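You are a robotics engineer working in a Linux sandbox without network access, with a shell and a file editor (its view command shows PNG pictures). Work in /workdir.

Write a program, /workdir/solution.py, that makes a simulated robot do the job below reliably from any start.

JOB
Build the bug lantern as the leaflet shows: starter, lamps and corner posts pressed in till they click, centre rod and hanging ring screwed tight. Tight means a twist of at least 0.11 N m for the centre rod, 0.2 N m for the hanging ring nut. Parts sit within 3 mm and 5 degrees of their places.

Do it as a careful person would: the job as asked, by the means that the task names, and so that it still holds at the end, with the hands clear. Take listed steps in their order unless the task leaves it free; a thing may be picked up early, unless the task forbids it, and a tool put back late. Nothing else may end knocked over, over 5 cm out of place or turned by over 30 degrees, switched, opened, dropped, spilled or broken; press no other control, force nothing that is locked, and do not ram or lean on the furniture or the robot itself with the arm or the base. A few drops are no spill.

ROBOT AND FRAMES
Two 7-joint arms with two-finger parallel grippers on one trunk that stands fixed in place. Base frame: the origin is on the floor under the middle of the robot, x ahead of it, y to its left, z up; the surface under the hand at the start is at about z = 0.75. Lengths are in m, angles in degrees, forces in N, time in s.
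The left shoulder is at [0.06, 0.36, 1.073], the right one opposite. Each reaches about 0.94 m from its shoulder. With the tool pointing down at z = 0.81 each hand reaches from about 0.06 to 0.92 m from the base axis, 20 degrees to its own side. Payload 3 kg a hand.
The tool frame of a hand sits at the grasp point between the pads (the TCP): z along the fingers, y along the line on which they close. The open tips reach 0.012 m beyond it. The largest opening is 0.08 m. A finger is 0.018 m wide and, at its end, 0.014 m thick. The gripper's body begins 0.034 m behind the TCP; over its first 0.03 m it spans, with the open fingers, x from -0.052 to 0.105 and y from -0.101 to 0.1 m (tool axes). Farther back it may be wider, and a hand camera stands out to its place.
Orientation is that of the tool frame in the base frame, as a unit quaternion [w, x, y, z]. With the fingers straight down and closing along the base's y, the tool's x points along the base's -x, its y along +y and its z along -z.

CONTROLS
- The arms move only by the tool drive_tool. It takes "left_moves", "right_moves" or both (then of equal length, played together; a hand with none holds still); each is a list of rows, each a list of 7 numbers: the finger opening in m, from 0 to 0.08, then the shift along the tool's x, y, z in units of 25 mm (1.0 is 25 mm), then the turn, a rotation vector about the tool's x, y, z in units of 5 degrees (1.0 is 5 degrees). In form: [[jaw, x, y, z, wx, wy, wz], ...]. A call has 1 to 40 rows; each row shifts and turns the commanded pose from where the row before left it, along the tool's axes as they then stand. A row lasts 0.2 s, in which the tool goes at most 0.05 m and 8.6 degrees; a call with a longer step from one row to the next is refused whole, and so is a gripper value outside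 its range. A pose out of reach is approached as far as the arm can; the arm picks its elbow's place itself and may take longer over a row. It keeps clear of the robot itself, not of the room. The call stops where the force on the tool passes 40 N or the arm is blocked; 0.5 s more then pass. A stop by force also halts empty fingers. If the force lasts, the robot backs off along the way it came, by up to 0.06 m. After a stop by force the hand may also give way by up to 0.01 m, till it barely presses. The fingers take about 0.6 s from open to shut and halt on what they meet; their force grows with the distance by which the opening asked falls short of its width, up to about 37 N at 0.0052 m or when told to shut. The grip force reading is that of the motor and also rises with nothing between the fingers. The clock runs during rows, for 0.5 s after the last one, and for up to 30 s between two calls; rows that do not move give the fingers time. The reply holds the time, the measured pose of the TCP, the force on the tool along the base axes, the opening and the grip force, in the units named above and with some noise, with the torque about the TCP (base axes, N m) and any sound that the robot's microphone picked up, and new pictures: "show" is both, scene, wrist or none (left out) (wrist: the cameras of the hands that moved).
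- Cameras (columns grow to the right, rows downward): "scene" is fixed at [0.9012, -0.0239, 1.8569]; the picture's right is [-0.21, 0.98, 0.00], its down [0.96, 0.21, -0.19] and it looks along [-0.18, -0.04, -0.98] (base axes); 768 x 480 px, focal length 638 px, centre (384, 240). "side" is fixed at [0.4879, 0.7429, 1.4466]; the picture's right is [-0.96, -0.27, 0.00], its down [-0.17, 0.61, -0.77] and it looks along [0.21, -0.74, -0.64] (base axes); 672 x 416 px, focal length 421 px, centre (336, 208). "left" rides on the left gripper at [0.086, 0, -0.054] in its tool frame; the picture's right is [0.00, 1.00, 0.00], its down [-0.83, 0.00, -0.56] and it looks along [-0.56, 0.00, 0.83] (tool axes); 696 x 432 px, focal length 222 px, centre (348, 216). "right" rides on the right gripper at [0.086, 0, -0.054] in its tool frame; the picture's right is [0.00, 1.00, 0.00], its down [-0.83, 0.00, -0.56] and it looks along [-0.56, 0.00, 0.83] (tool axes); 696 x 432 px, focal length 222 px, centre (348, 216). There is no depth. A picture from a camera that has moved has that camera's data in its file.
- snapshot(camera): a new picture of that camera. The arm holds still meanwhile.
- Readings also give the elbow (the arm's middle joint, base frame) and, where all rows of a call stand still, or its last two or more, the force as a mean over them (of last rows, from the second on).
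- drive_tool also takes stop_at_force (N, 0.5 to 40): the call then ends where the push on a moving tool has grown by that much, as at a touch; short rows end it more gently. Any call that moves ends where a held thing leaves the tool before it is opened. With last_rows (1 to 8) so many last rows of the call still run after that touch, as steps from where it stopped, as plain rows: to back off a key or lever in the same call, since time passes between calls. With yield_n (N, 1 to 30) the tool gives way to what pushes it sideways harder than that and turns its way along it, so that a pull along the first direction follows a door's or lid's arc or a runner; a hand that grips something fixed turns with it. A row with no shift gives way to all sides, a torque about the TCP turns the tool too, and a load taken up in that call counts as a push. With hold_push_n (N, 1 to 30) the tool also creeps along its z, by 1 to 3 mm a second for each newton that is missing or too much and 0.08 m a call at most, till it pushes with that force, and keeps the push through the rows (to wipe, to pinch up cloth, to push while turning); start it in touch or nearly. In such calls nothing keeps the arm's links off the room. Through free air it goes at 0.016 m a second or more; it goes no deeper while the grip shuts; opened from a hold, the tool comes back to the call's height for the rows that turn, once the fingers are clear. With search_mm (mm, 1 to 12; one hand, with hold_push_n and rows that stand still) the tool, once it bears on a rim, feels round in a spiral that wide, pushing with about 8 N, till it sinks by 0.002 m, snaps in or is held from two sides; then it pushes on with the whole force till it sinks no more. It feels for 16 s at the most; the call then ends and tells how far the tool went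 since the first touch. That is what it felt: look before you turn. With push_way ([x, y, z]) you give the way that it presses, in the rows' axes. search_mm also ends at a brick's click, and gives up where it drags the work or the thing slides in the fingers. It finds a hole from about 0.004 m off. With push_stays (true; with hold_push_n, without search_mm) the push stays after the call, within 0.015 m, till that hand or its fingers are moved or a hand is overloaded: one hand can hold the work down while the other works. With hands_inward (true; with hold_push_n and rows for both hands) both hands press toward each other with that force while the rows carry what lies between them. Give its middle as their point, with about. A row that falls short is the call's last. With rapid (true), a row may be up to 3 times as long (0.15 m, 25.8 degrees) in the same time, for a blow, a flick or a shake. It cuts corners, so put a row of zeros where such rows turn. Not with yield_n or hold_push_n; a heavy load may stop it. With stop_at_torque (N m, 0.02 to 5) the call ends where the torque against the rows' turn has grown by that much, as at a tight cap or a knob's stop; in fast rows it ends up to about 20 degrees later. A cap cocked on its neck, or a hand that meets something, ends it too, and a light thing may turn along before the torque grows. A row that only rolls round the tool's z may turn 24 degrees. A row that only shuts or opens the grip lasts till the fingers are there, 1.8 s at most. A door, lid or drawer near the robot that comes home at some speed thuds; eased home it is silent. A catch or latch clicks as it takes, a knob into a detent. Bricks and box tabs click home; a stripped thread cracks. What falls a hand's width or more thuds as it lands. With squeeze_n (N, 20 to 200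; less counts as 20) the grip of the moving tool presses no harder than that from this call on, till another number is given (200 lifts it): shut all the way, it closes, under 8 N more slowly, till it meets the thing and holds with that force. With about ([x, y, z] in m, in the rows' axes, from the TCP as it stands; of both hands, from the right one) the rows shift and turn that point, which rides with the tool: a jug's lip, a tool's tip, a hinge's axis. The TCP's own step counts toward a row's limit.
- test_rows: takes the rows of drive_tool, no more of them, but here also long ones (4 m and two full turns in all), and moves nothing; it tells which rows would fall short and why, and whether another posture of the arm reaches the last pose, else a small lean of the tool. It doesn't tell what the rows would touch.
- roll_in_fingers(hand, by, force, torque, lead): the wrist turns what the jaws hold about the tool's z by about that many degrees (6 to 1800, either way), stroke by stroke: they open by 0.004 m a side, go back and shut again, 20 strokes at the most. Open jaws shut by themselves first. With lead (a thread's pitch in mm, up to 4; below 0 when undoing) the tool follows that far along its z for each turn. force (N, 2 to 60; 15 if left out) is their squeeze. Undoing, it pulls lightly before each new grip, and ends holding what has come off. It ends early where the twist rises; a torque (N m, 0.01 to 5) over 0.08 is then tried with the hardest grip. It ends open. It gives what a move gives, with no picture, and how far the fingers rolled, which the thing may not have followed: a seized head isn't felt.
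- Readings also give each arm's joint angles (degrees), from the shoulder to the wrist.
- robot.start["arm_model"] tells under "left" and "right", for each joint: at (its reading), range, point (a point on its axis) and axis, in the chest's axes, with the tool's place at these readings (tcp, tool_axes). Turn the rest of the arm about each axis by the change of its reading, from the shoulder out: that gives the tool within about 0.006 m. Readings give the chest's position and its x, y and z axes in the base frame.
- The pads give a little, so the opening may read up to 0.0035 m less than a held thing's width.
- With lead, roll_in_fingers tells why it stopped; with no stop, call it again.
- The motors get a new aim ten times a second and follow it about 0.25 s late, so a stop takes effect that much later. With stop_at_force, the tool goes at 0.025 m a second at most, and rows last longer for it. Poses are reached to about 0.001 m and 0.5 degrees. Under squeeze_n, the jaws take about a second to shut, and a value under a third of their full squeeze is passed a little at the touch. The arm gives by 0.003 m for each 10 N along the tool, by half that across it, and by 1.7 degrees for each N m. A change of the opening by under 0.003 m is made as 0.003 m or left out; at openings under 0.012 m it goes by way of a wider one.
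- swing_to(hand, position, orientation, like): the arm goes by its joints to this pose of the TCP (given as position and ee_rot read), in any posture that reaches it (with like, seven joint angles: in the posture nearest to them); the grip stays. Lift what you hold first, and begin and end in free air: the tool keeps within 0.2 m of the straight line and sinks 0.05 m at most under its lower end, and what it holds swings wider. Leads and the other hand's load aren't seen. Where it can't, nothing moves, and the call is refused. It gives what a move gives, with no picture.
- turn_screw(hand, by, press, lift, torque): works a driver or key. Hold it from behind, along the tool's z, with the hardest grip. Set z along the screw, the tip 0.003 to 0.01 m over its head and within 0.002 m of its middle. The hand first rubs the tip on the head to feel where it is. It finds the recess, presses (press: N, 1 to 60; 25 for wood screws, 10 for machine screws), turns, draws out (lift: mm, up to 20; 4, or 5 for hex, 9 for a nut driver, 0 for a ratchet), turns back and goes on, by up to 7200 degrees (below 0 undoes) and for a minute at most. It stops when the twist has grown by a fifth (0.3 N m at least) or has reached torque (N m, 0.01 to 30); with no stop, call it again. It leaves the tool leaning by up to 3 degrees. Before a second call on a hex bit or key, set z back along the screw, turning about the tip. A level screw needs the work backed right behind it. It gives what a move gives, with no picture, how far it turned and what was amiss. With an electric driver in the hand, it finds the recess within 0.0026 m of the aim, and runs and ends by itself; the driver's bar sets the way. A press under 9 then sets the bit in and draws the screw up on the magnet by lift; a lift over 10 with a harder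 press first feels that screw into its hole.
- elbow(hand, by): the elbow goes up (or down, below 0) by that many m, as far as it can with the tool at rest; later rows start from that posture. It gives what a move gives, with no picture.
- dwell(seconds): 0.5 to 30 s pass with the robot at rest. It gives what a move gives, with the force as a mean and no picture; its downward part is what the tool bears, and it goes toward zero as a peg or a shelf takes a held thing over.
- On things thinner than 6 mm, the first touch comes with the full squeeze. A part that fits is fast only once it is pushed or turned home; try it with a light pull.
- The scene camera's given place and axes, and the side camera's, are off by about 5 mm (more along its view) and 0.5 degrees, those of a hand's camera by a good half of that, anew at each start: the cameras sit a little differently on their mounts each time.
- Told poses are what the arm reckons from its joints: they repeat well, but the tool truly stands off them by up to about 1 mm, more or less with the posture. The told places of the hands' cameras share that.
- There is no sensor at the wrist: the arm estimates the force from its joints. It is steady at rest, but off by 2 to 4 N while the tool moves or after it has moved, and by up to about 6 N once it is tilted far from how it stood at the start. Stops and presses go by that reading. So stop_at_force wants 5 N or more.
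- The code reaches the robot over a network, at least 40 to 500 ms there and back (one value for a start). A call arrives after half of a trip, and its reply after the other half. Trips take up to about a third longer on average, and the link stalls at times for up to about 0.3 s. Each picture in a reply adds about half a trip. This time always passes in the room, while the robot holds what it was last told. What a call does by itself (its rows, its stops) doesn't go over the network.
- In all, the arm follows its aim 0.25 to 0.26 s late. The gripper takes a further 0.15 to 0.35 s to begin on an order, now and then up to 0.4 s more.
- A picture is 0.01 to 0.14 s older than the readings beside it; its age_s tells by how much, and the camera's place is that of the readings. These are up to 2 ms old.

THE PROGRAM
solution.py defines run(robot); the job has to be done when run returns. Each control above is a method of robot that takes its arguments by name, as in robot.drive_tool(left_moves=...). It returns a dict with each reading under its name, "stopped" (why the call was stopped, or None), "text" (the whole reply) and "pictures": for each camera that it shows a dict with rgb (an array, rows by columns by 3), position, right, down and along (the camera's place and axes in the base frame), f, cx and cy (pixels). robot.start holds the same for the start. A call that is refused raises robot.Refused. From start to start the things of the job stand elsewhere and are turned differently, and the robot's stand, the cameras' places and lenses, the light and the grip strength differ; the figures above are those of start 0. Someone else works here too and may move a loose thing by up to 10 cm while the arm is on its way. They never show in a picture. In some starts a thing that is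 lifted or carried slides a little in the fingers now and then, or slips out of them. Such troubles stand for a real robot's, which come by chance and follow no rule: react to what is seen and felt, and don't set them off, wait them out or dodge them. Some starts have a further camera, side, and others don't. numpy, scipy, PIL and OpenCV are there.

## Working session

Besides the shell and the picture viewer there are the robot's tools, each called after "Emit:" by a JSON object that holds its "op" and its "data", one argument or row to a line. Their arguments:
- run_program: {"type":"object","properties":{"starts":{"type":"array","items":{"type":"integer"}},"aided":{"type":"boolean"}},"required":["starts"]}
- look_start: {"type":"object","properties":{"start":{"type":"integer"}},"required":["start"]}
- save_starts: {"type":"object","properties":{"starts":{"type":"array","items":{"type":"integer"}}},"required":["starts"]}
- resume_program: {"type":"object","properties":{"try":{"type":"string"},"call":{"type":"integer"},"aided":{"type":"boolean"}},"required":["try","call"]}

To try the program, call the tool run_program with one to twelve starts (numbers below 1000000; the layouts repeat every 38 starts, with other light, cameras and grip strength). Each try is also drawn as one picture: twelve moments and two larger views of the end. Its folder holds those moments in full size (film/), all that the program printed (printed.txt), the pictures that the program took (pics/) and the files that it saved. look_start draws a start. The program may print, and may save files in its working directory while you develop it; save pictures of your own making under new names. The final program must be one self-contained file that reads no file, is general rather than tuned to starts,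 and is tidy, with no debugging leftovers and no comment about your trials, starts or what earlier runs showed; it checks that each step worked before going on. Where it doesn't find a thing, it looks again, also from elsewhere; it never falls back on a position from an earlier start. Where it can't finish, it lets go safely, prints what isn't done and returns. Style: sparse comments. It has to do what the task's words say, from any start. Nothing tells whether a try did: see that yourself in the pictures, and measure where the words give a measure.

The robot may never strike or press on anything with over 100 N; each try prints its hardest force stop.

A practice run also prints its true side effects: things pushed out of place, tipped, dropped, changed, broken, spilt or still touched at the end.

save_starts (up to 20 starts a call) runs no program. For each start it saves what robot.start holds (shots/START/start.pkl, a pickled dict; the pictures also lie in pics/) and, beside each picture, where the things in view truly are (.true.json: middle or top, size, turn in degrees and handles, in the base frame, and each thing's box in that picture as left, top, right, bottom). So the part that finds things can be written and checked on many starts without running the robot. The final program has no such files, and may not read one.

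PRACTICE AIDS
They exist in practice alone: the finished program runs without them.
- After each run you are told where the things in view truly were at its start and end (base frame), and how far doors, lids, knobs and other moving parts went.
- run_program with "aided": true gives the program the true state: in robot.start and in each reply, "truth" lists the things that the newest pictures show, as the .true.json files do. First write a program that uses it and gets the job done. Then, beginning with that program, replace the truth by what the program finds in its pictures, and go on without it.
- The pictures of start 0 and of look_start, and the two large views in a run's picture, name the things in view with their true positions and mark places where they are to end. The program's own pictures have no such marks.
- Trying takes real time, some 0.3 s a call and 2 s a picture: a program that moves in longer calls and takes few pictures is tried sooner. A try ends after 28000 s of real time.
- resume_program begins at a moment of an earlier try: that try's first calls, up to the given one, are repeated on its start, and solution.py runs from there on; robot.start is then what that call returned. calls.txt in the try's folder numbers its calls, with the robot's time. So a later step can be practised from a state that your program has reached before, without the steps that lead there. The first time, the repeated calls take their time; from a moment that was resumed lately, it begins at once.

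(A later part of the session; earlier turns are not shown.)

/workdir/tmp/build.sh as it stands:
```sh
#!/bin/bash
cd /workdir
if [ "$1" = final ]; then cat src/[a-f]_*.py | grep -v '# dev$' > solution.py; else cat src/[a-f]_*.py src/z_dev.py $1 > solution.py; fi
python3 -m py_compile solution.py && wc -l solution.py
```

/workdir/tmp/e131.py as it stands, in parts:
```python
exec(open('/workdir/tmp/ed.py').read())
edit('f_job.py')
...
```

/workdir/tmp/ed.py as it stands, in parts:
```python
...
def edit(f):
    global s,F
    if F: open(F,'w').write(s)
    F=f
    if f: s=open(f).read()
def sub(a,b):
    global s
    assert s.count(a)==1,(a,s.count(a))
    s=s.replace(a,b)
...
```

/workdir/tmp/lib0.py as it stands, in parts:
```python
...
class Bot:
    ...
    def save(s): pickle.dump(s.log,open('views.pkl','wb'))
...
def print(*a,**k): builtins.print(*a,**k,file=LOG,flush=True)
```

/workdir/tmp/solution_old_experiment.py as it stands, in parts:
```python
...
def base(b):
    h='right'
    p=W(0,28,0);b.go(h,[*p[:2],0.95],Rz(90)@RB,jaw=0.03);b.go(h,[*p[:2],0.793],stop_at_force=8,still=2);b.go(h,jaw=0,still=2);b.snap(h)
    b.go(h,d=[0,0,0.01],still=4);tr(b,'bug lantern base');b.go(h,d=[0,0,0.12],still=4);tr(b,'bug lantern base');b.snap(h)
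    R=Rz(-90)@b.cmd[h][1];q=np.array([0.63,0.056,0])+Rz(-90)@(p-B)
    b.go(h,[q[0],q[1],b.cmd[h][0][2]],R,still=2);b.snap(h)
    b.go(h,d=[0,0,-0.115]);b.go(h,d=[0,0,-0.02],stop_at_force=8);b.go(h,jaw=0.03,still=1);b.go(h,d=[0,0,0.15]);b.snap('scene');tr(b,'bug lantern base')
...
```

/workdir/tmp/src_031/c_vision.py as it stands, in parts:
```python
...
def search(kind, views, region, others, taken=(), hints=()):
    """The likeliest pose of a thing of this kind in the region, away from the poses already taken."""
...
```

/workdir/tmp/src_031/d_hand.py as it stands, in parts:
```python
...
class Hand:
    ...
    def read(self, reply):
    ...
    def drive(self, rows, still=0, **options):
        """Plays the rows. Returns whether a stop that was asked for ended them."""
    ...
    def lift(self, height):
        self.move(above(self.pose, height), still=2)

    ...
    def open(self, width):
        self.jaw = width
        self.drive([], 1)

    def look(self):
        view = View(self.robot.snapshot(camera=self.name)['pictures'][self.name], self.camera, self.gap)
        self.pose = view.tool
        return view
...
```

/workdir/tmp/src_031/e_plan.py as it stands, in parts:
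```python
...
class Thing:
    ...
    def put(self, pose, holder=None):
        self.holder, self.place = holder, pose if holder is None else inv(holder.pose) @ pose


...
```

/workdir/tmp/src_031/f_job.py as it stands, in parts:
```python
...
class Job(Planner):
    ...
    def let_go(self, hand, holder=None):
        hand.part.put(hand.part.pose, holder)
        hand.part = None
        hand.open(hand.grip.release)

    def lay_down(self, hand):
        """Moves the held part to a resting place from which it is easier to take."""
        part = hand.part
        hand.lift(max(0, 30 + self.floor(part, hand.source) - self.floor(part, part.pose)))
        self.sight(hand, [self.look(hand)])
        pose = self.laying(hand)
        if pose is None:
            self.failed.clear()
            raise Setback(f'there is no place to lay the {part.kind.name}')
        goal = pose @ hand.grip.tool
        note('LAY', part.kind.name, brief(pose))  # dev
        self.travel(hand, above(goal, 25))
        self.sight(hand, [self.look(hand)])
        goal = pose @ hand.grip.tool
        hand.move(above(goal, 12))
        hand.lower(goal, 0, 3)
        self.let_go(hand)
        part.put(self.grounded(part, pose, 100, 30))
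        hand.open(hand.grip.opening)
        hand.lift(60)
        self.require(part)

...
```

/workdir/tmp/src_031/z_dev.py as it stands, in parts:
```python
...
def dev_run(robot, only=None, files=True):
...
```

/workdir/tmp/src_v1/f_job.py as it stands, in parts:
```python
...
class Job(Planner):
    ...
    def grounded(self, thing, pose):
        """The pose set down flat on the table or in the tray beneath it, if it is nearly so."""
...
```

```bash
cd /workdir; cat > tmp/sheet.py <<'E'
import sys,glob
from PIL import Image, ImageDraw
ims=[]
for a in sys.argv[1:]:
    r,s,n=a.split(':')
    f=glob.glob(f'runs/{r}_start{s}/pics/{n}_*.png')[0]
    im=Image.open(f).convert('RGB'); ImageDraw.Draw(im).text((5,5),f[5:],fill=(255,255,0)); ims.append(im)
W,H=ims[0].size
o=Image.new('RGB',(2*W,(len(ims)+1)//2*H))
for i,im in enumerate(ims): o.paste(im,((i%2)*W,(i//2)*H))
o.save('tmp/chk.png')
E
python3 tmp/sheet.py 031:1052:021 031:1058:057 031:1052:038 031:1058:073 031:1052:041 031:1058:075; sed -n 40,64p src/b_shapes.py; sed -n 140,165p src/b_shapes.py; sed -n 186,215p src/b_shapes.py; cat tmp/fp.py
```

```text
ROUND = [turn(Z, a) for a in range(0, 360, 30)]


def base_solids():
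    slab = [rounded(78.5, 78.5, 1, 0), rounded(81.5, 81.5, 4, 3), rounded(81.5, 81.5, 4, 28.5),
            rounded(80, 80, 2.5, FLOOR)]
    solids = paint(GREEN, [np.vstack(slab)])
    for T in QUARTERS:
        solids += paint(GREEN, socket(13.3, 13.3, 3, FLOOR, 44), T @ shift(66, 66, 0))
        solids += paint(GREEN, [box(62.2, 70, -52.7, 52.7, FLOOR, 43.7)], T)
    for T in HALVES:
        solids += paint(BLACK, socket(48.5, 5, 3, FLOOR, 42), T @ shift(0, 28.5, 0))
        solids += paint(CREAM, socket(12.5, 19.5, 3.1, FLOOR, 43), T @ shift(34, 0, 0))
    return solids + paint(CREAM, sleeve(13.4, 2.8, FLOOR, 41), shift(0, -48, 0)) + paint(STEEL, [drum(3.1, FLOOR, 41)])


def tray_solids():
    rim = walls(rounded(125.5, 165.5, 13, 0), rounded(125.5, 165.5, 13, 11.5), rounded(123.5, 163.5, 11, 11.5),
                rounded(123.5, 163.5, 11, 0))
    return paint(GREY, [np.vstack([rounded(123.5, 163.5, 11, 0), rounded(123.5, 163.5, 11, 4)])] + rim)


def plate_solids(colour, w, h, bars, bar):
    rails = [box(-w, w, -1.5, 1.5, 0, 13.5), box(-w, w, -1.5, 1.5, h - 13.5, h)]
    rails += [box(x, x + 8, -1.5, 1.5, 13.5, h - 13.5) for x in (-w, w - 8)]
    It is amid if the part runs on evenly to both sides."""
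    x: float
    z: float
    width: float
    spins: list
    cost: float = 0.0
    amid: bool = False


@dataclass(eq=False)
class Kind:
    """What is known of a kind of thing beforehand."""
    name: str
    shape: Shape
    turns: list  # that leave it looking the same
    rests: list  # in which it may be found on the table
    spots: list = ()
    seats: list = ()  # in the base's frame
    depth: float = 0.0  # how far it goes in
    fastening: str = 'loose'
    lean: float = 40.0  # of the hand that fits it, at most
    rights: float = 0.0  # the tilt from which it drops back on its foot
    tight: float = 0.0  # N m
    rocks: float = 0.1  # how far it may be tilted from a rest
    quality: float = 0.6  # the share of its edges that a clear picture shows
    swivel: float = 180.0  # how far it may be turned on the table
CROSSWISE, LENGTHWISE = QUARTERS[1::2], [turn(X, 90), turn(X, -90)]
RING_LYING = [turn(Y, 90 + dip) @ turn(Z, roll)
              for roll, dip in ((0, 0), (0, 14), (20, 9), (-20, 9), (38, 0), (-38, 0), (90, -5))]
KINDS = {k.name: k for k in [
    Kind('base', BASE, [UP], [UP], [Spot(x, 46.5, 67, HALVES) for x in (28, -28)]),
    Kind('rack', RACK, [UP], [UP], swivel=30),
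    Kind('tray', TRAY, [UP], [UP], swivel=30),
    Kind('leaflet', LEAFLET, [UP], [UP], swivel=30),
    Kind('centre rod', ROD, ROUND, resting(ROD, UP, turn(Y, 88.6)),
         [Spot(0, 134, 5, ROUND), Spot(0, 102, 18.4, ROUND, 2), Spot(0, 70, 14, ROUND, 1, True)],
         [shift(0, 0, 36)], 5, 'screw', 64, tight=0.11, perches=perches(ROD, FLAT, (0, -8, 8, -18, 18, -30, -45, -62)),
         more_spots=[Spot(0, z, 14, ROUND, 1, z > 10) for z in (8, 23, 38, 54)] + [Spot(0, 150, 5, ROUND, 1)]),
    Kind('starter', STARTER, ROUND, resting(STARTER, UP, FLAT),
         [Spot(0, 27, 20.8, ROUND), Spot(0, 31, 20.8, ROUND, 0.7), Spot(0, 17, 34, LENGTHWISE, 4)],
         [shift(0, -48, FLOOR)], 11, 'press', 40, 16, quality=0.7, perches=perches(STARTER, FLAT, (0, -25, 25))),
    Kind('lamp', LAMP, HALVES, resting(LAMP, UP, turn(Y, 92), turn(X, 91.6)),
         [Spot(0, 12, 32, HALVES), Spot(0, 12, 17.6, CROSSWISE, 0.3)]
         + [Spot(0, z, 27, HALVES, 0, 50 < z < 80) for z in (42, 61, 76, 91)]
         + [Spot(0, z, 12.5, CROSSWISE, 0.3, z == 61) for z in (61, 88)],
         [T @ shift(34, 0, FLOOR) for T in HALVES], 13, 'press',
         perches=[T for lying in (FLAT, FLAT @ turn(Z, 90)) for T in perches(LAMP, lying, (0, -10, 10, -25, 25))]),
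    Kind('wire grid', GRID, either_end_up(HALVES, 100), resting(GRID, UP, ON_EDGE),
         [Spot(x, z, 3, HALVES, abs(x) / 40 + (z - 96) / 6)
          for x in (0, 8, -8, 16, -16, 24, -24, 34, -34, 42, -42) for z in (96, 101)] + [Spot(0, 106, 3, HALVES, 30)],
         [T @ shift(0, 29, FLOOR) for T in HALVES], 12, lean=55),
    Kind('corner post', POST, either_end_up(QUARTERS, 120), resting(POST, UP, FLAT),
         [Spot(0, z, 20, QUARTERS) for z in (104, 16)] + [Spot(0, 60, 20, QUARTERS, 1, True)],
         [T @ shift(66, 66, FLOOR) for T in QUARTERS], 15, 'press',
         perches=perches(POST, FLAT, (0, 7, 17, 30, 48, 68)),
         more_spots=[Spot(0, z, 20, QUARTERS, 1, 10 < z < 110) for z in (6, 24, 36, 48, 72, 84, 96, 114)]),
exec(open('rv.py').read())
import json
def note(*a): pass
def versus(*a): return ''
def log_fit(job,thing,pose,credit,what='refit'):
    if pose is not None: print('   ',what,thing.kind.name,'%.2f'%credit,pose[:3,3].round(1),'z',(100*pose[:3,2]).round(),'yaw %.1f'%yaw_of(pose))
CAMS={h:Camera() for h in('left','right')}
def pic(run,n,gap=80):
    f,=glob.glob(f'/workdir/runs/{run}/pics/{n:03d}_[lr]*.png') if n else None
    p=json.load(open(f[:-3]+'json')); p['rgb']=cv2.imread(f)[:,:,::-1].copy()
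    v=View(p,CAMS[f.split('_')[-1][:-4]],gap); v.rgb=p['rgb']; v.n=n
    return v
def fresh_job(n):
    d=pickle.load(open(f'/workdir/shots/{n%38}/start.pkl','rb'))
    return Job(type('R',(),{'start':d,'Refused':Exception}))
```

View /workdir/tmp/chk.png

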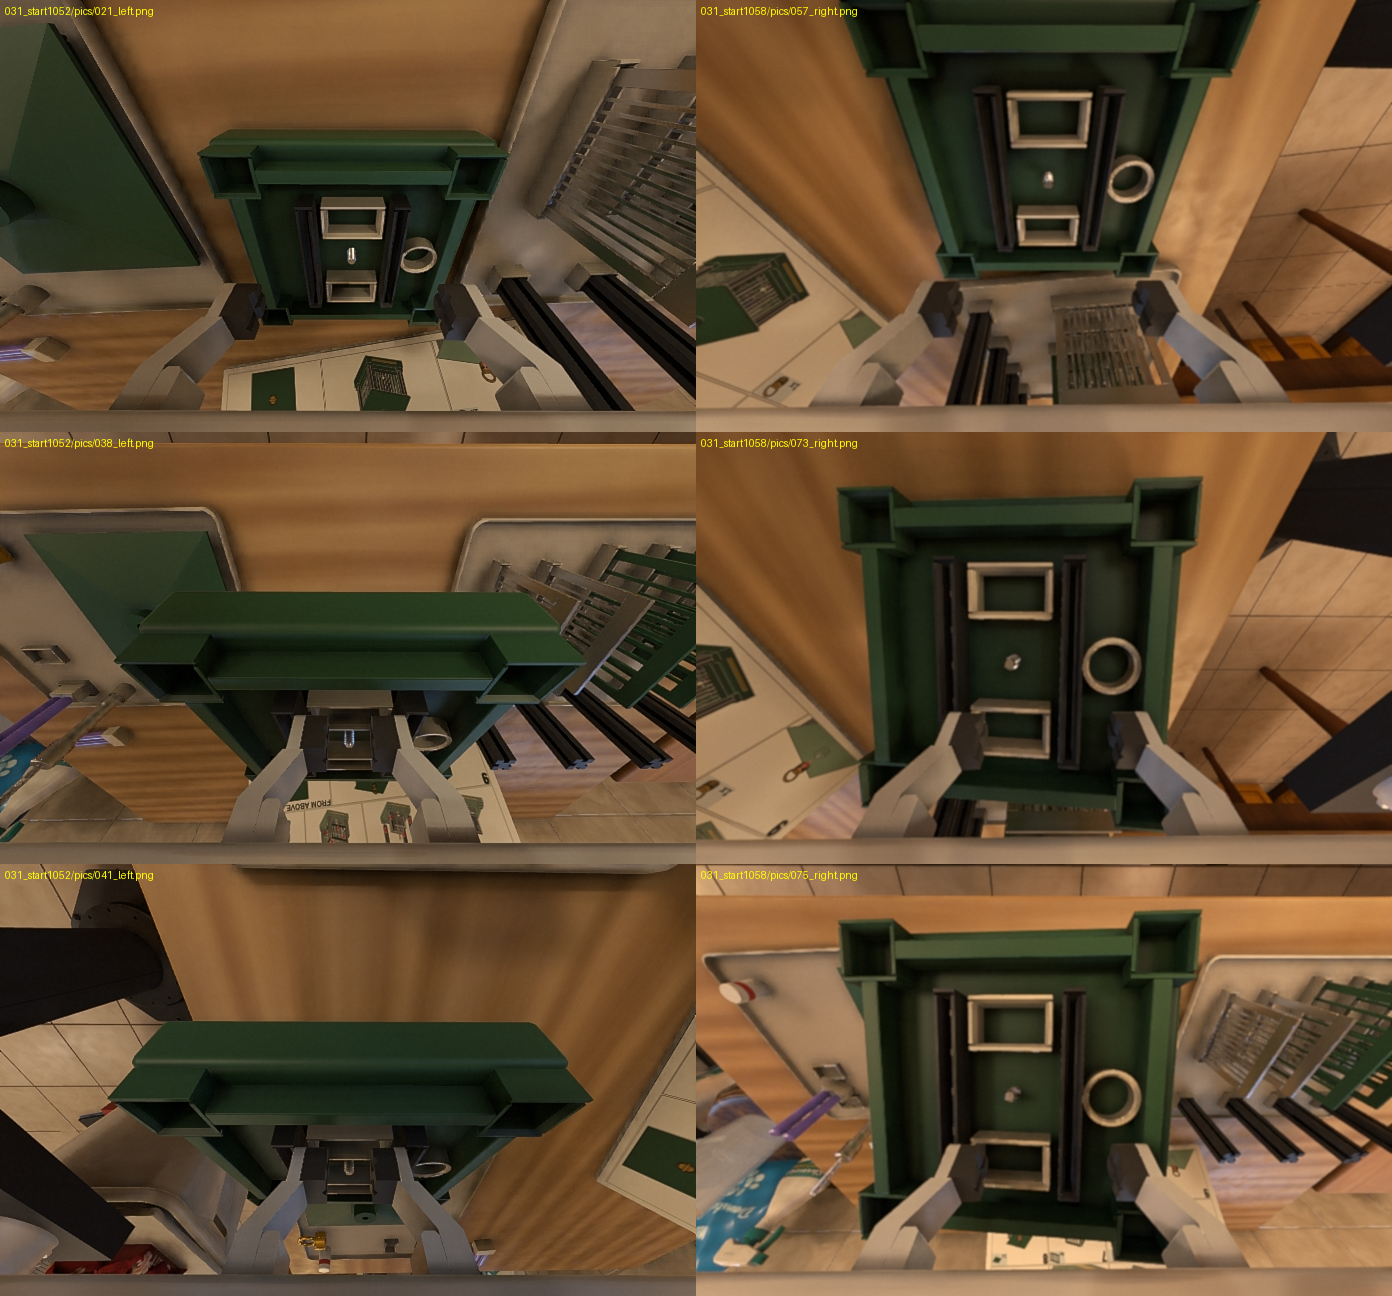

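```bash
cd /workdir; cat > solution.py <<'E'
def run(robot):
    s = robot.start
    print({k: v for k, v in s.items() if any(w in k for w in ('gap', 'grasp', 'position', 'stopped', 'heard', 'wrist_force', 'time'))})
E
```

```text
(no output)
```

Emit:
{"op": "resume_program", "data": {
  "try": "031_start1052",
  "call": 23
}}

```text
start 1052: the program ran to its end; ended at 77 s after 0 calls; force stops 0; side effects: none; picture: runs/032_start1052/film.png
truly, at the start (base frame, m): bug lantern base middle [0.732, 0.011, 0.773], turned 177.0 degrees; guard panel middle [0.668, 0.408, 0.806], turned 0.0 degrees; guard panel middle [0.668, 0.358, 0.806], turned 0.0 degrees; guard panel middle [0.668, 0.308, 0.806], turned 0.0 degrees; guard panel middle [0.668, 0.258, 0.806], turned 0.0 degrees; wire grid middle [0.668, 0.204, 0.804], turned 0.0 degrees; wire grid middle [0.668, 0.154, 0.804], turned 0.0 degrees; lantern roof middle [0.678, -0.213, 0.772], turned 1.0 degrees; corner post middle [0.795, 0.16, 0.814], turned 0.0 degrees; corner post middle [0.795, 0.24, 0.814], turned 0.0 degrees; corner post middle [0.795, 0.32, 0.814], turned 0.0 degrees; corner post middle [0.795, 0.4, 0.814], turned 0.0 degrees; violet lamp middle [0.916, -0.439, 0.758], turned -80.0 degrees; violet lamp middle [0.795, -0.39, 0.806], turned 1.0 degrees; lamp starter middle [0.616, -0.407, 0.771], turned 1.0 degrees; centre rod middle [0.799, -0.325, 0.834], turned 1.0 degrees
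truly, at the end (base frame, m): bug lantern base middle [0.663, -0.002, 0.773], turned -179.0 degrees; guard panel middle [0.668, 0.408, 0.806], turned 0.0 degrees; guard panel middle [0.668, 0.358, 0.806], turned 0.0 degrees; guard panel middle [0.668, 0.308, 0.806], turned 0.0 degrees; guard panel middle [0.668, 0.258, 0.806], turned 0.0 degrees; wire grid middle [0.668, 0.204, 0.804], turned 0.0 degrees; wire grid middle [0.668, 0.154, 0.804], turned 0.0 degrees; lantern roof middle [0.678, -0.213, 0.772], turned 1.0 degrees; corner post middle [0.795, 0.16, 0.814], turned 0.0 degrees; corner post middle [0.795, 0.24, 0.814], turned 0.0 degrees; corner post middle [0.795, 0.32, 0.814], turned 0.0 degrees; corner post middle [0.795, 0.4, 0.814], turned 0.0 degrees; violet lamp middle [0.916, -0.439, 0.758], turned -80.0 degrees; violet lamp middle [0.795, -0.39, 0.806], turned 1.0 degrees; lamp starter middle [0.616, -0.407, 0.771], turned 1.0 degrees; centre rod middle [0.799, -0.325, 0.834], turned 1.0 degrees
{'stopped': 'stopped in row 11 (left hand): the held thing left the tool; the commanded pose is now the measured one', 'time_s': 76.7, 'left_position': [0.6252, 0.0005, 0.8089], 'left_wrist_force': [-1.4, -2.4, -2.2], 'left_finger_gap': 0.0, 'left_grasp_force': 33.0, 'right_position': [0.5013, -0.4943, 1.04], 'right_wrist_force': [-0.1, -0.7, 0.2], 'right_finger_gap': 0.0799, 'right_grasp_force': 0.1, 'chest position': [0.0, -0.0002, 1.073], 'stopped in row 11 (left hand)': 'the held thing left the tool; the commanded pose is now the measured one'}
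```

Emit:
{"op": "resume_program", "data": {
  "try": "031_start1052",
  "call": 24
}}

```text
start 1052: the program ran to its end; ended at 79 s after 0 calls; force stops 0; side effects: none; picture: runs/033_start1052/film.png
truly, at the start (base frame, m): bug lantern base middle [0.732, 0.011, 0.773], turned 177.0 degrees; guard panel middle [0.668, 0.408, 0.806], turned 0.0 degrees; guard panel middle [0.668, 0.358, 0.806], turned 0.0 degrees; guard panel middle [0.668, 0.308, 0.806], turned 0.0 degrees; guard panel middle [0.668, 0.258, 0.806], turned 0.0 degrees; wire grid middle [0.668, 0.204, 0.804], turned 0.0 degrees; wire grid middle [0.668, 0.154, 0.804], turned 0.0 degrees; lantern roof middle [0.678, -0.213, 0.772], turned 1.0 degrees; corner post middle [0.795, 0.16, 0.814], turned 0.0 degrees; corner post middle [0.795, 0.24, 0.814], turned 0.0 degrees; corner post middle [0.795, 0.32, 0.814], turned 0.0 degrees; corner post middle [0.795, 0.4, 0.814], turned 0.0 degrees; violet lamp middle [0.916, -0.439, 0.758], turned -80.0 degrees; violet lamp middle [0.795, -0.39, 0.806], turned 1.0 degrees; lamp starter middle [0.616, -0.407, 0.771], turned 1.0 degrees; centre rod middle [0.799, -0.325, 0.834], turned 1.0 degrees
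truly, at the end (base frame, m): bug lantern base middle [0.667, -0.001, 0.773], turned -180.0 degrees; guard panel middle [0.668, 0.408, 0.806], turned 0.0 degrees; guard panel middle [0.668, 0.358, 0.806], turned 0.0 degrees; guard panel middle [0.668, 0.308, 0.806], turned 0.0 degrees; guard panel middle [0.668, 0.258, 0.806], turned 0.0 degrees; wire grid middle [0.668, 0.204, 0.804], turned 0.0 degrees; wire grid middle [0.668, 0.154, 0.804], turned 0.0 degrees; lantern roof middle [0.678, -0.213, 0.772], turned 1.0 degrees; corner post middle [0.795, 0.16, 0.814], turned 0.0 degrees; corner post middle [0.795, 0.24, 0.814], turned 0.0 degrees; corner post middle [0.795, 0.32, 0.814], turned 0.0 degrees; corner post middle [0.795, 0.4, 0.814], turned 0.0 degrees; violet lamp middle [0.916, -0.439, 0.758], turned -80.0 degrees; violet lamp middle [0.795, -0.39, 0.806], turned 1.0 degrees; lamp starter middle [0.616, -0.407, 0.771], turned 1.0 degrees; centre rod middle [0.799, -0.325, 0.834], turned 1.0 degrees
{'stopped': None, 'time_s': 78.8, 'left_position': [0.6253, -0.0009, 0.8089], 'left_wrist_force': [0.8, -2.2, -2.7], 'left_finger_gap': 0.0731, 'left_grasp_force': 0.0, 'right_position': [0.5011, -0.4942, 1.0401], 'right_wrist_force': [-0.6, -0.9, 0.3], 'right_finger_gap': 0.0799, 'right_grasp_force': 0.1, 'chest position': [-0.0001, -0.0001, 1.073]}
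```

```bash
cd /workdir; cp tmp/final_031.py solution.py; sed -n 440,456p src/e_plan.py; grep -n "\.open(" src/*.py; cat src/z_dev.py | head -120; cat tmp/ed.py
```

```text
    def ground(self, point, margin=0.0):
        """How high the floor of a tray lies above the table there."""
        trays = [t.pose for t in (self.rack, self.tray) if t.known]
        return 4.0 * any((abs(apply(inv(T), point)[:2]) - margin < [124, 164]).all() for T in trays)

    def grounded(self, thing, pose, within=5.0, tilt=8.0):
        """The pose set down flat on the table or in the tray beneath it, if it is nearly so."""
        shape = thing.kind.shape
        middle = apply(pose, shape.middle)
        ups = [(pose @ S)[:3, :3] @ rest[2, :3] for rest in thing.kind.rests for S in thing.kind.turns]
        up = max(ups, key=lambda way: way[2])
        if angle_between(up, Z) < tilt:
            pose = spun(pose, middle, unit(np.cross(up, Z)), angle_between(up, Z))
        drop = apply(pose, shape.skin)[:, 2].min() - TABLE - self.ground(middle) * (thing in self.parts)
        return above(pose, -drop * (drop < within))

    def free_places(self, hand, rest, points):
src/f_job.py:322:            hand.open(0)
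src/f_job.py:355:        hand.open(grip.opening)
src/f_job.py:360:            hand.open(grip.opening)
src/f_job.py:381:        taker.open(grip.opening)
src/f_job.py:384:            taker.open(grip.opening)
src/f_job.py:390:        giver.open(giver.grip.opening)
src/f_job.py:397:        hand.open(grip.opening)
src/f_job.py:420:        hand.open(hand.grip.release)
src/f_job.py:440:        hand.open(hand.grip.opening)
src/f_job.py:537:            hand.open(16 if part.kind.shape is ROD else 44)
src/f_job.py:540:            hand.open(0)
src/f_job.py:547:            hand.open(0)
src/f_job.py:551:            hand.open(hand.grip.release)
src/f_job.py:649:                hand.open(30)
src/y_drop.py:43:    hand.open(0)


# ================================================================ development hooks
import pickle, time, traceback, sys, os
np.set_printoptions(precision=1, suppress=True, linewidth=220)
LOG, DUMP, W0, SPY, CAP = None, None, time.time(), None, 3300
TRUE_NAMES = {'base': 'bug lantern base', 'roof': 'lantern roof', 'starter': 'lamp starter', 'lamp': 'violet lamp'}


def note(*a):
    print('%5.0f %5.0f %4.0f' % (time.time() - W0, SPY.t if SPY else 0, time.process_time()), *a, file=LOG, flush=True)


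def brief(T):
    return '%s z%s yaw %.1f' % (T[:3, 3], (T[:3, 2] * 100).round().astype(int), yaw_of(T))


def versus(kind, pose):
    if pose is None or not SPY:
        return ''
    mid = apply(pose, kind.shape.middle)
    ts = [t for t in SPY.truth or [] if t['name'] == TRUE_NAMES.get(kind.name, kind.name)]
    if not ts:
        return ''
    t = min(ts, key=lambda t: np.linalg.norm(1000 * np.array(t['centre']) - mid))
    return 'ERR %s tilt %.1f/%s yaw %.1f/%s' % (mid - 1000 * np.array(t['centre']), angle_between(pose[:3, 2], Z), t['tilt'], yaw_of(pose), t['yaw'])


def log_view(job, hand, view):
    if DUMP:
        pic = dict(SPY.picture)
        pic['rgb'] = cv2.imencode('.png', pic['rgb'])[1].tobytes()
        state = [(t.kind.name, t.pose if t.known else None, getattr(t.holder, 'name', None) or (t.holder.kind.name if t.holder else None)) for t in job.things]
        pickle.dump(dict(pic=pic, hand=hand.name, gap=hand.gap, mount=hand.camera.mount, wood=hand.camera.wood, state=state, truth=SPY.truth, t=SPY.t,
                         other=(job.other(hand).pose, job.other(hand).gap)), DUMP)
        DUMP.flush()
    SPY.views += 1
    note('  view', SPY.views - 1, hand.name)


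def log_fit(job, thing, pose, credit, tag='refit'):
    note(' ', tag, thing.kind.name, '%.2f' % credit, '' if pose is None else brief(pose), versus(thing.kind, pose))


def log_mounts(job):
    for h in job.hands:
        note('mount', h.name, untwist(inv(MOUNT) @ h.camera.mount).round(2).tolist())


def log_sight(job, hand, k, T, q):
    note('  sight%d %.2f' % (k, q), untwist(inv(hand.pose) @ T @ inv(hand.taken)), versus(hand.part.kind, T))


def grip_text(g):
    return 'spot(%g,%g,w%g) at %s along %s x %s skew %g drag %s cost %.1f' % (g.spot.x, g.spot.z, g.spot.width, g.tool[:3, 3], (100 * g.tool[:3, 2]).round(), (100 * g.tool[:3, 0]).round(), g.skew, g.drag and np.round(g.drag), g.cost) + (' SCOOP open %.0f' % g.opening if g.path else '')


def log_pick(job, hand, part, grip):
    T = grip.at(part.pose)
    note('PICK', part.kind.name, hand.name, grip_text(grip), 'lean %.0f' % angle_between(T[:3, 2], -Z), hand.arm.solve(T[None])[0][0].round())


def log_placing(job, hand, p):
    T = above(p.holder.pose @ p.seat, p.early) @ inv(hand.part.place)
    note('PLACE', hand.part.kind.name, hand.name, p.seat[:3, 3], 'early', p.early, 'cost %.1f' % p.cost, 'lean %.0f' % angle_between(T[:3, 2], -Z),
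         'room %.1f' % room(skin_of(job.bodies(hand.part)), T, hand.grip.release), hand.arm.solve(T[None])[0][0].round())


def dev_turns():
    return [(t['name'][-4:], t['yaw'], round(1000 * t['centre'][2])) for t in SPY.truth or [] if t['name'] in ('bug lantern base', 'centre rod') or 'ring' in t['name']]


class Spy:
    def __init__(s, robot):
        s.robot, s.start, s.Refused, s.t, s.truth, s.views, s.n = robot, robot.start, robot.Refused, 0, robot.start.get('truth'), 0, 0
        s.all_truth, s.tcps = {}, [np.zeros(3)]
        s.learn()

    def learn(s, r=None):
        tcps = [1000 * np.array(r[h + '_position']) for h in ('left', 'right')] if r and 'left_position' in r else s.tcps
        s.tcps = tcps
        for t in s.truth or []:
            c, old = 1000 * np.array(t['centre']), s.all_truth.setdefault(t['name'], [])
            if not any(np.linalg.norm(c - o) < 8 for o in old):
                if old and min(np.linalg.norm(c - p) for p in tcps) > 125:
                    note('JUMP', t['name'], c, t['yaw'], t['tilt'], 'nearest before', min(old, key=lambda o: np.linalg.norm(c - o)))
                old.append(c)

    def __getattr__(s, name):
        def call(**k):
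            s.n += 1
            try:
                r = getattr(s.robot, name)(**k)
            except s.Refused as e:
                note('    REFUSED', name, e)
                raise
            s.truth, s.t = r.get('truth', s.truth), r.get('time_s', s.t)
            s.learn(r)
            if s.t > CAP:
                raise TimeoutError
            if name == 'snapshot':
                s.picture = r['pictures'][k['camera']]
            elif name == 'test_rows':
                note('    #%d test' % s.n, r['text'][:200])
            else:
                h = k.get('hand') or ('left' if 'left_moves' in k else 'right')
                opts = {a: b for a, b in k.items() if not a.endswith('moves') and a not in ('hand', 'position', 'orientation', 'like')}
                extra = {a: b for a, b in r.items() if a in ('heard', 'fingers rolled', 'strokes', 'stops so far', h + '_mean force') or (name == 'roll_in_fingers' and not a.startswith(('left', 'right', 'chest', 'tr', 'te', 'pi', 'ti')))}
                note('    #%d' % s.n, h[0], name[:5], len(k.get(h + '_moves', [])), opts or '', 1000 * np.array(r[h + '_position']), 'q', np.array(r[h + '_joint angles']).round().astype(int),
                     'F', r[h + '_wrist_force'], 'T', r[h + '_torque'], 'gap %.1f/%.0f' % (1000 * r[h + '_finger_gap'], r[h + '_grasp_force']), (r['stopped'] or '')[:130], extra or '')
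            return r
        return call


def dev_run(robot, only=None, files=True):
    global LOG, DUMP, SPY
    if files:
        LOG, DUMP = open('log.txt', 'w'), open('views.pkl', 'wb')
    SPY = Spy(robot)
    job = Job(SPY)
s=F=None
def edit(f):
    global s,F
    if F: open(F,'w').write(s)
    F=f
    if f: s=open(f).read()
def sub(a,b):
    global s
    assert s.count(a)==1,(a,s.count(a))
    s=s.replace(a,b)
def between(a,b,t):
    global s
    i=s.index(a);j=s.index(b,i)
    s=s[:i]+t+s[j:]
```

```bash
cd /workdir/src; grep -n squeeze *.py; python3 - <<'E'
exec(open('/workdir/tmp/ed.py').read())
edit('d_hands.py' if __import__('os').path.exists('d_hands.py') else __import__('glob').glob('d_*.py')[0])
sub("""        self.jaw = width
        self.drive([], 1)
""","""        self.jaw = width
        self.drive([], 1)
        if self.gap < width - 10:  # wedged in something, which would come along with the hand
            self.jaw = self.gap - 6 if self.gap > 18 else 0
            self.drive([], 1)
""")
edit('f_job.py')
sub("""            self.let_go(hand)
            self.base.put(self.grounded(self.base, self.base.pose))
            hand.lift(60)
""","""            pose = self.grounded(self.base, self.base.pose, 12)
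            if hand.gap < 40:  # it has slipped out, and jaws that open down here wedge in it
                hand.lift(25)
            self.let_go(hand)
            self.base.put(pose)
            hand.lift(60)
""")
edit(None)
E
cd ..; sed -n 120,175p src/z_dev.py; ls src; python3 - <<'E'
import re,glob,collections
n=0; odd=[]
for f in sorted(glob.glob('runs/02[5-9]_*/log.txt')):
    last={}
    L=open(f).read().split('\n')
    for i,l in enumerate(L):
        m=re.search(r'#\d+ ([lr]) (\w+) (\d+) (.*) gap ([\d.]+)/(\d+)',l)
        if not m: continue
        h,g,F=m[1],float(m[5]),int(m[6])
        if m[2]=='drive' and m[3]=='1' and h in last and g>last[h]+1:
            n+=1
            if F>4: odd.append((f[5:18],l[:24],last[h],g,F))
        last[h]=g
print(n,len(odd)); print(*odd[:30],sep='\n')
E
```

```text
    job = Job(SPY)
    persist, advance = job.persist, job.advance

    def skipping(step, done=lambda: True, setbacks=14):
        try:
            persist(step, done, setbacks)
        except StopIteration:
            pass

    def filtered(name):
        if only and not only(job, name):
            raise StopIteration
        advance(name)
    job.persist, job.advance = skipping, filtered
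    try:
        try:
            job.build()
        except (Setback, robot.Refused) as e:
            note('GAVE UP', e)
        job.withdraw()
        note('FINISHED', [p.kind.name for p in job.parts if not p.done])
    except Exception:
        note('CRASH', traceback.format_exc())
    return job


def run(robot):
    dev_run(robot)
__pycache__
a_geom.py
b_shapes.py
c_vision.py
d_hand.py
e_plan.py
f_job.py
y_drop.py
z_dev.py
1578 0
```

```bash
cd /workdir; cat > tmp/only_base.py <<'E'


def run(robot):
    dev_run(robot, only=lambda job, name: False)
E
tmp/build.sh tmp/only_base.py
```

```text
2490 solution.py
```

Emit:
{"op": "run_program", "data": {
  "starts": [1052,1058]
}}

```text
start 1052: the program ran to its end; ended at 151 s after 49 calls; force stops 0; side effects: none; picture: runs/034_start1052/film.png
truly, at the start (base frame, m): bug lantern base middle [0.732, 0.011, 0.773], turned 177.0 degrees; guard panel middle [0.668, 0.408, 0.806], turned 0.0 degrees; guard panel middle [0.668, 0.358, 0.806], turned 0.0 degrees; guard panel middle [0.668, 0.308, 0.806], turned 0.0 degrees; guard panel middle [0.668, 0.258, 0.806], turned 0.0 degrees; wire grid middle [0.668, 0.204, 0.804], turned 0.0 degrees; wire grid middle [0.668, 0.154, 0.804], turned 0.0 degrees; lantern roof middle [0.678, -0.213, 0.772], turned 1.0 degrees; corner post middle [0.795, 0.16, 0.814], turned 0.0 degrees; corner post middle [0.795, 0.24, 0.814], turned 0.0 degrees; corner post middle [0.795, 0.32, 0.814], turned 0.0 degrees; corner post middle [0.795, 0.4, 0.814], turned 0.0 degrees; violet lamp middle [0.916, -0.439, 0.758], turned -80.0 degrees; violet lamp middle [0.795, -0.39, 0.806], turned 1.0 degrees; lamp starter middle [0.616, -0.407, 0.771], turned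 1.0 degrees; centre rod middle [0.799, -0.325, 0.834], turned 1.0 degrees
truly, at the end (base frame, m): bug lantern base middle [0.652, -0.002, 0.773], turned 180.0 degrees; guard panel middle [0.668, 0.408, 0.806], turned 0.0 degrees; guard panel middle [0.668, 0.358, 0.806], turned 0.0 degrees; guard panel middle [0.668, 0.308, 0.806], turned 0.0 degrees; guard panel middle [0.668, 0.258, 0.806], turned 0.0 degrees; wire grid middle [0.668, 0.204, 0.804], turned 0.0 degrees; wire grid middle [0.668, 0.154, 0.804], turned 0.0 degrees; lantern roof middle [0.678, -0.213, 0.772], turned 1.0 degrees; corner post middle [0.795, 0.16, 0.814], turned 0.0 degrees; corner post middle [0.795, 0.24, 0.814], turned 0.0 degrees; corner post middle [0.795, 0.32, 0.814], turned 0.0 degrees; corner post middle [0.795, 0.4, 0.814], turned 0.0 degrees; violet lamp middle [0.916, -0.439, 0.758], turned -80.0 degrees; violet lamp middle [0.795, -0.39, 0.806], turned 1.0 degrees; lamp starter middle [0.616, -0.407, 0.771], turned 1.0 degrees; centre rod middle [0.799, -0.325, 0.834], turned 1.0 degrees

start 1058: the program ran to its end; ended at 236 s after 78 calls; force stops 0; side effects: none; picture: runs/034_start1058/film.png
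truly, at the start (base frame, m): bug lantern base middle [0.702, 0.044, 0.773], turned -97.0 degrees; guard panel middle [0.668, 0.458, 0.806], turned 0.0 degrees; guard panel middle [0.668, 0.408, 0.806], turned 0.0 degrees; guard panel middle [0.668, 0.358, 0.806], turned 0.0 degrees; guard panel middle [0.668, 0.308, 0.806], turned 0.0 degrees; wire grid middle [0.668, 0.254, 0.804], turned 0.0 degrees; wire grid middle [0.668, 0.204, 0.804], turned 0.0 degrees; lantern roof middle [0.675, -0.171, 0.772], turned 2.0 degrees; corner post middle [0.795, 0.21, 0.814], turned 0.0 degrees; corner post middle [0.795, 0.29, 0.814], turned 0.0 degrees; corner post middle [0.795, 0.37, 0.814], turned 0.0 degrees; corner post middle [0.795, 0.45, 0.814], turned 0.0 degrees; violet lamp middle [0.912, -0.301, 0.758], turned 81.0 degrees; violet lamp middle [0.766, -0.344, 0.806], turned -37.0 degrees; lamp starter middle [0.617, -0.367, 0.771], turned 2.0 degrees; centre rod middle [0.799, -0.28, 0.834], turned 2.0 degrees
truly, at the end (base frame, m): bug lantern base middle [0.652, 0.049, 0.773], turned -90.0 degrees; guard panel middle [0.668, 0.458, 0.806], turned 0.0 degrees; guard panel middle [0.668, 0.408, 0.806], turned 0.0 degrees; guard panel middle [0.668, 0.358, 0.806], turned 0.0 degrees; guard panel middle [0.668, 0.308, 0.806], turned 0.0 degrees; wire grid middle [0.668, 0.254, 0.804], turned 0.0 degrees; wire grid middle [0.668, 0.204, 0.804], turned 0.0 degrees; lantern roof middle [0.675, -0.171, 0.772], turned 2.0 degrees; corner post middle [0.795, 0.21, 0.814], turned 0.0 degrees; corner post middle [0.795, 0.29, 0.814], turned 0.0 degrees; corner post middle [0.795, 0.37, 0.814], turned 0.0 degrees; corner post middle [0.795, 0.45, 0.814], turned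 0.0 degrees; violet lamp middle [0.912, -0.301, 0.758], turned 81.0 degrees; violet lamp middle [0.766, -0.344, 0.806], turned -37.0 degrees; lamp starter middle [0.617, -0.367, 0.771], turned 2.0 degrees; centre rod middle [0.799, -0.28, 0.834], turned 2.0 degrees
```

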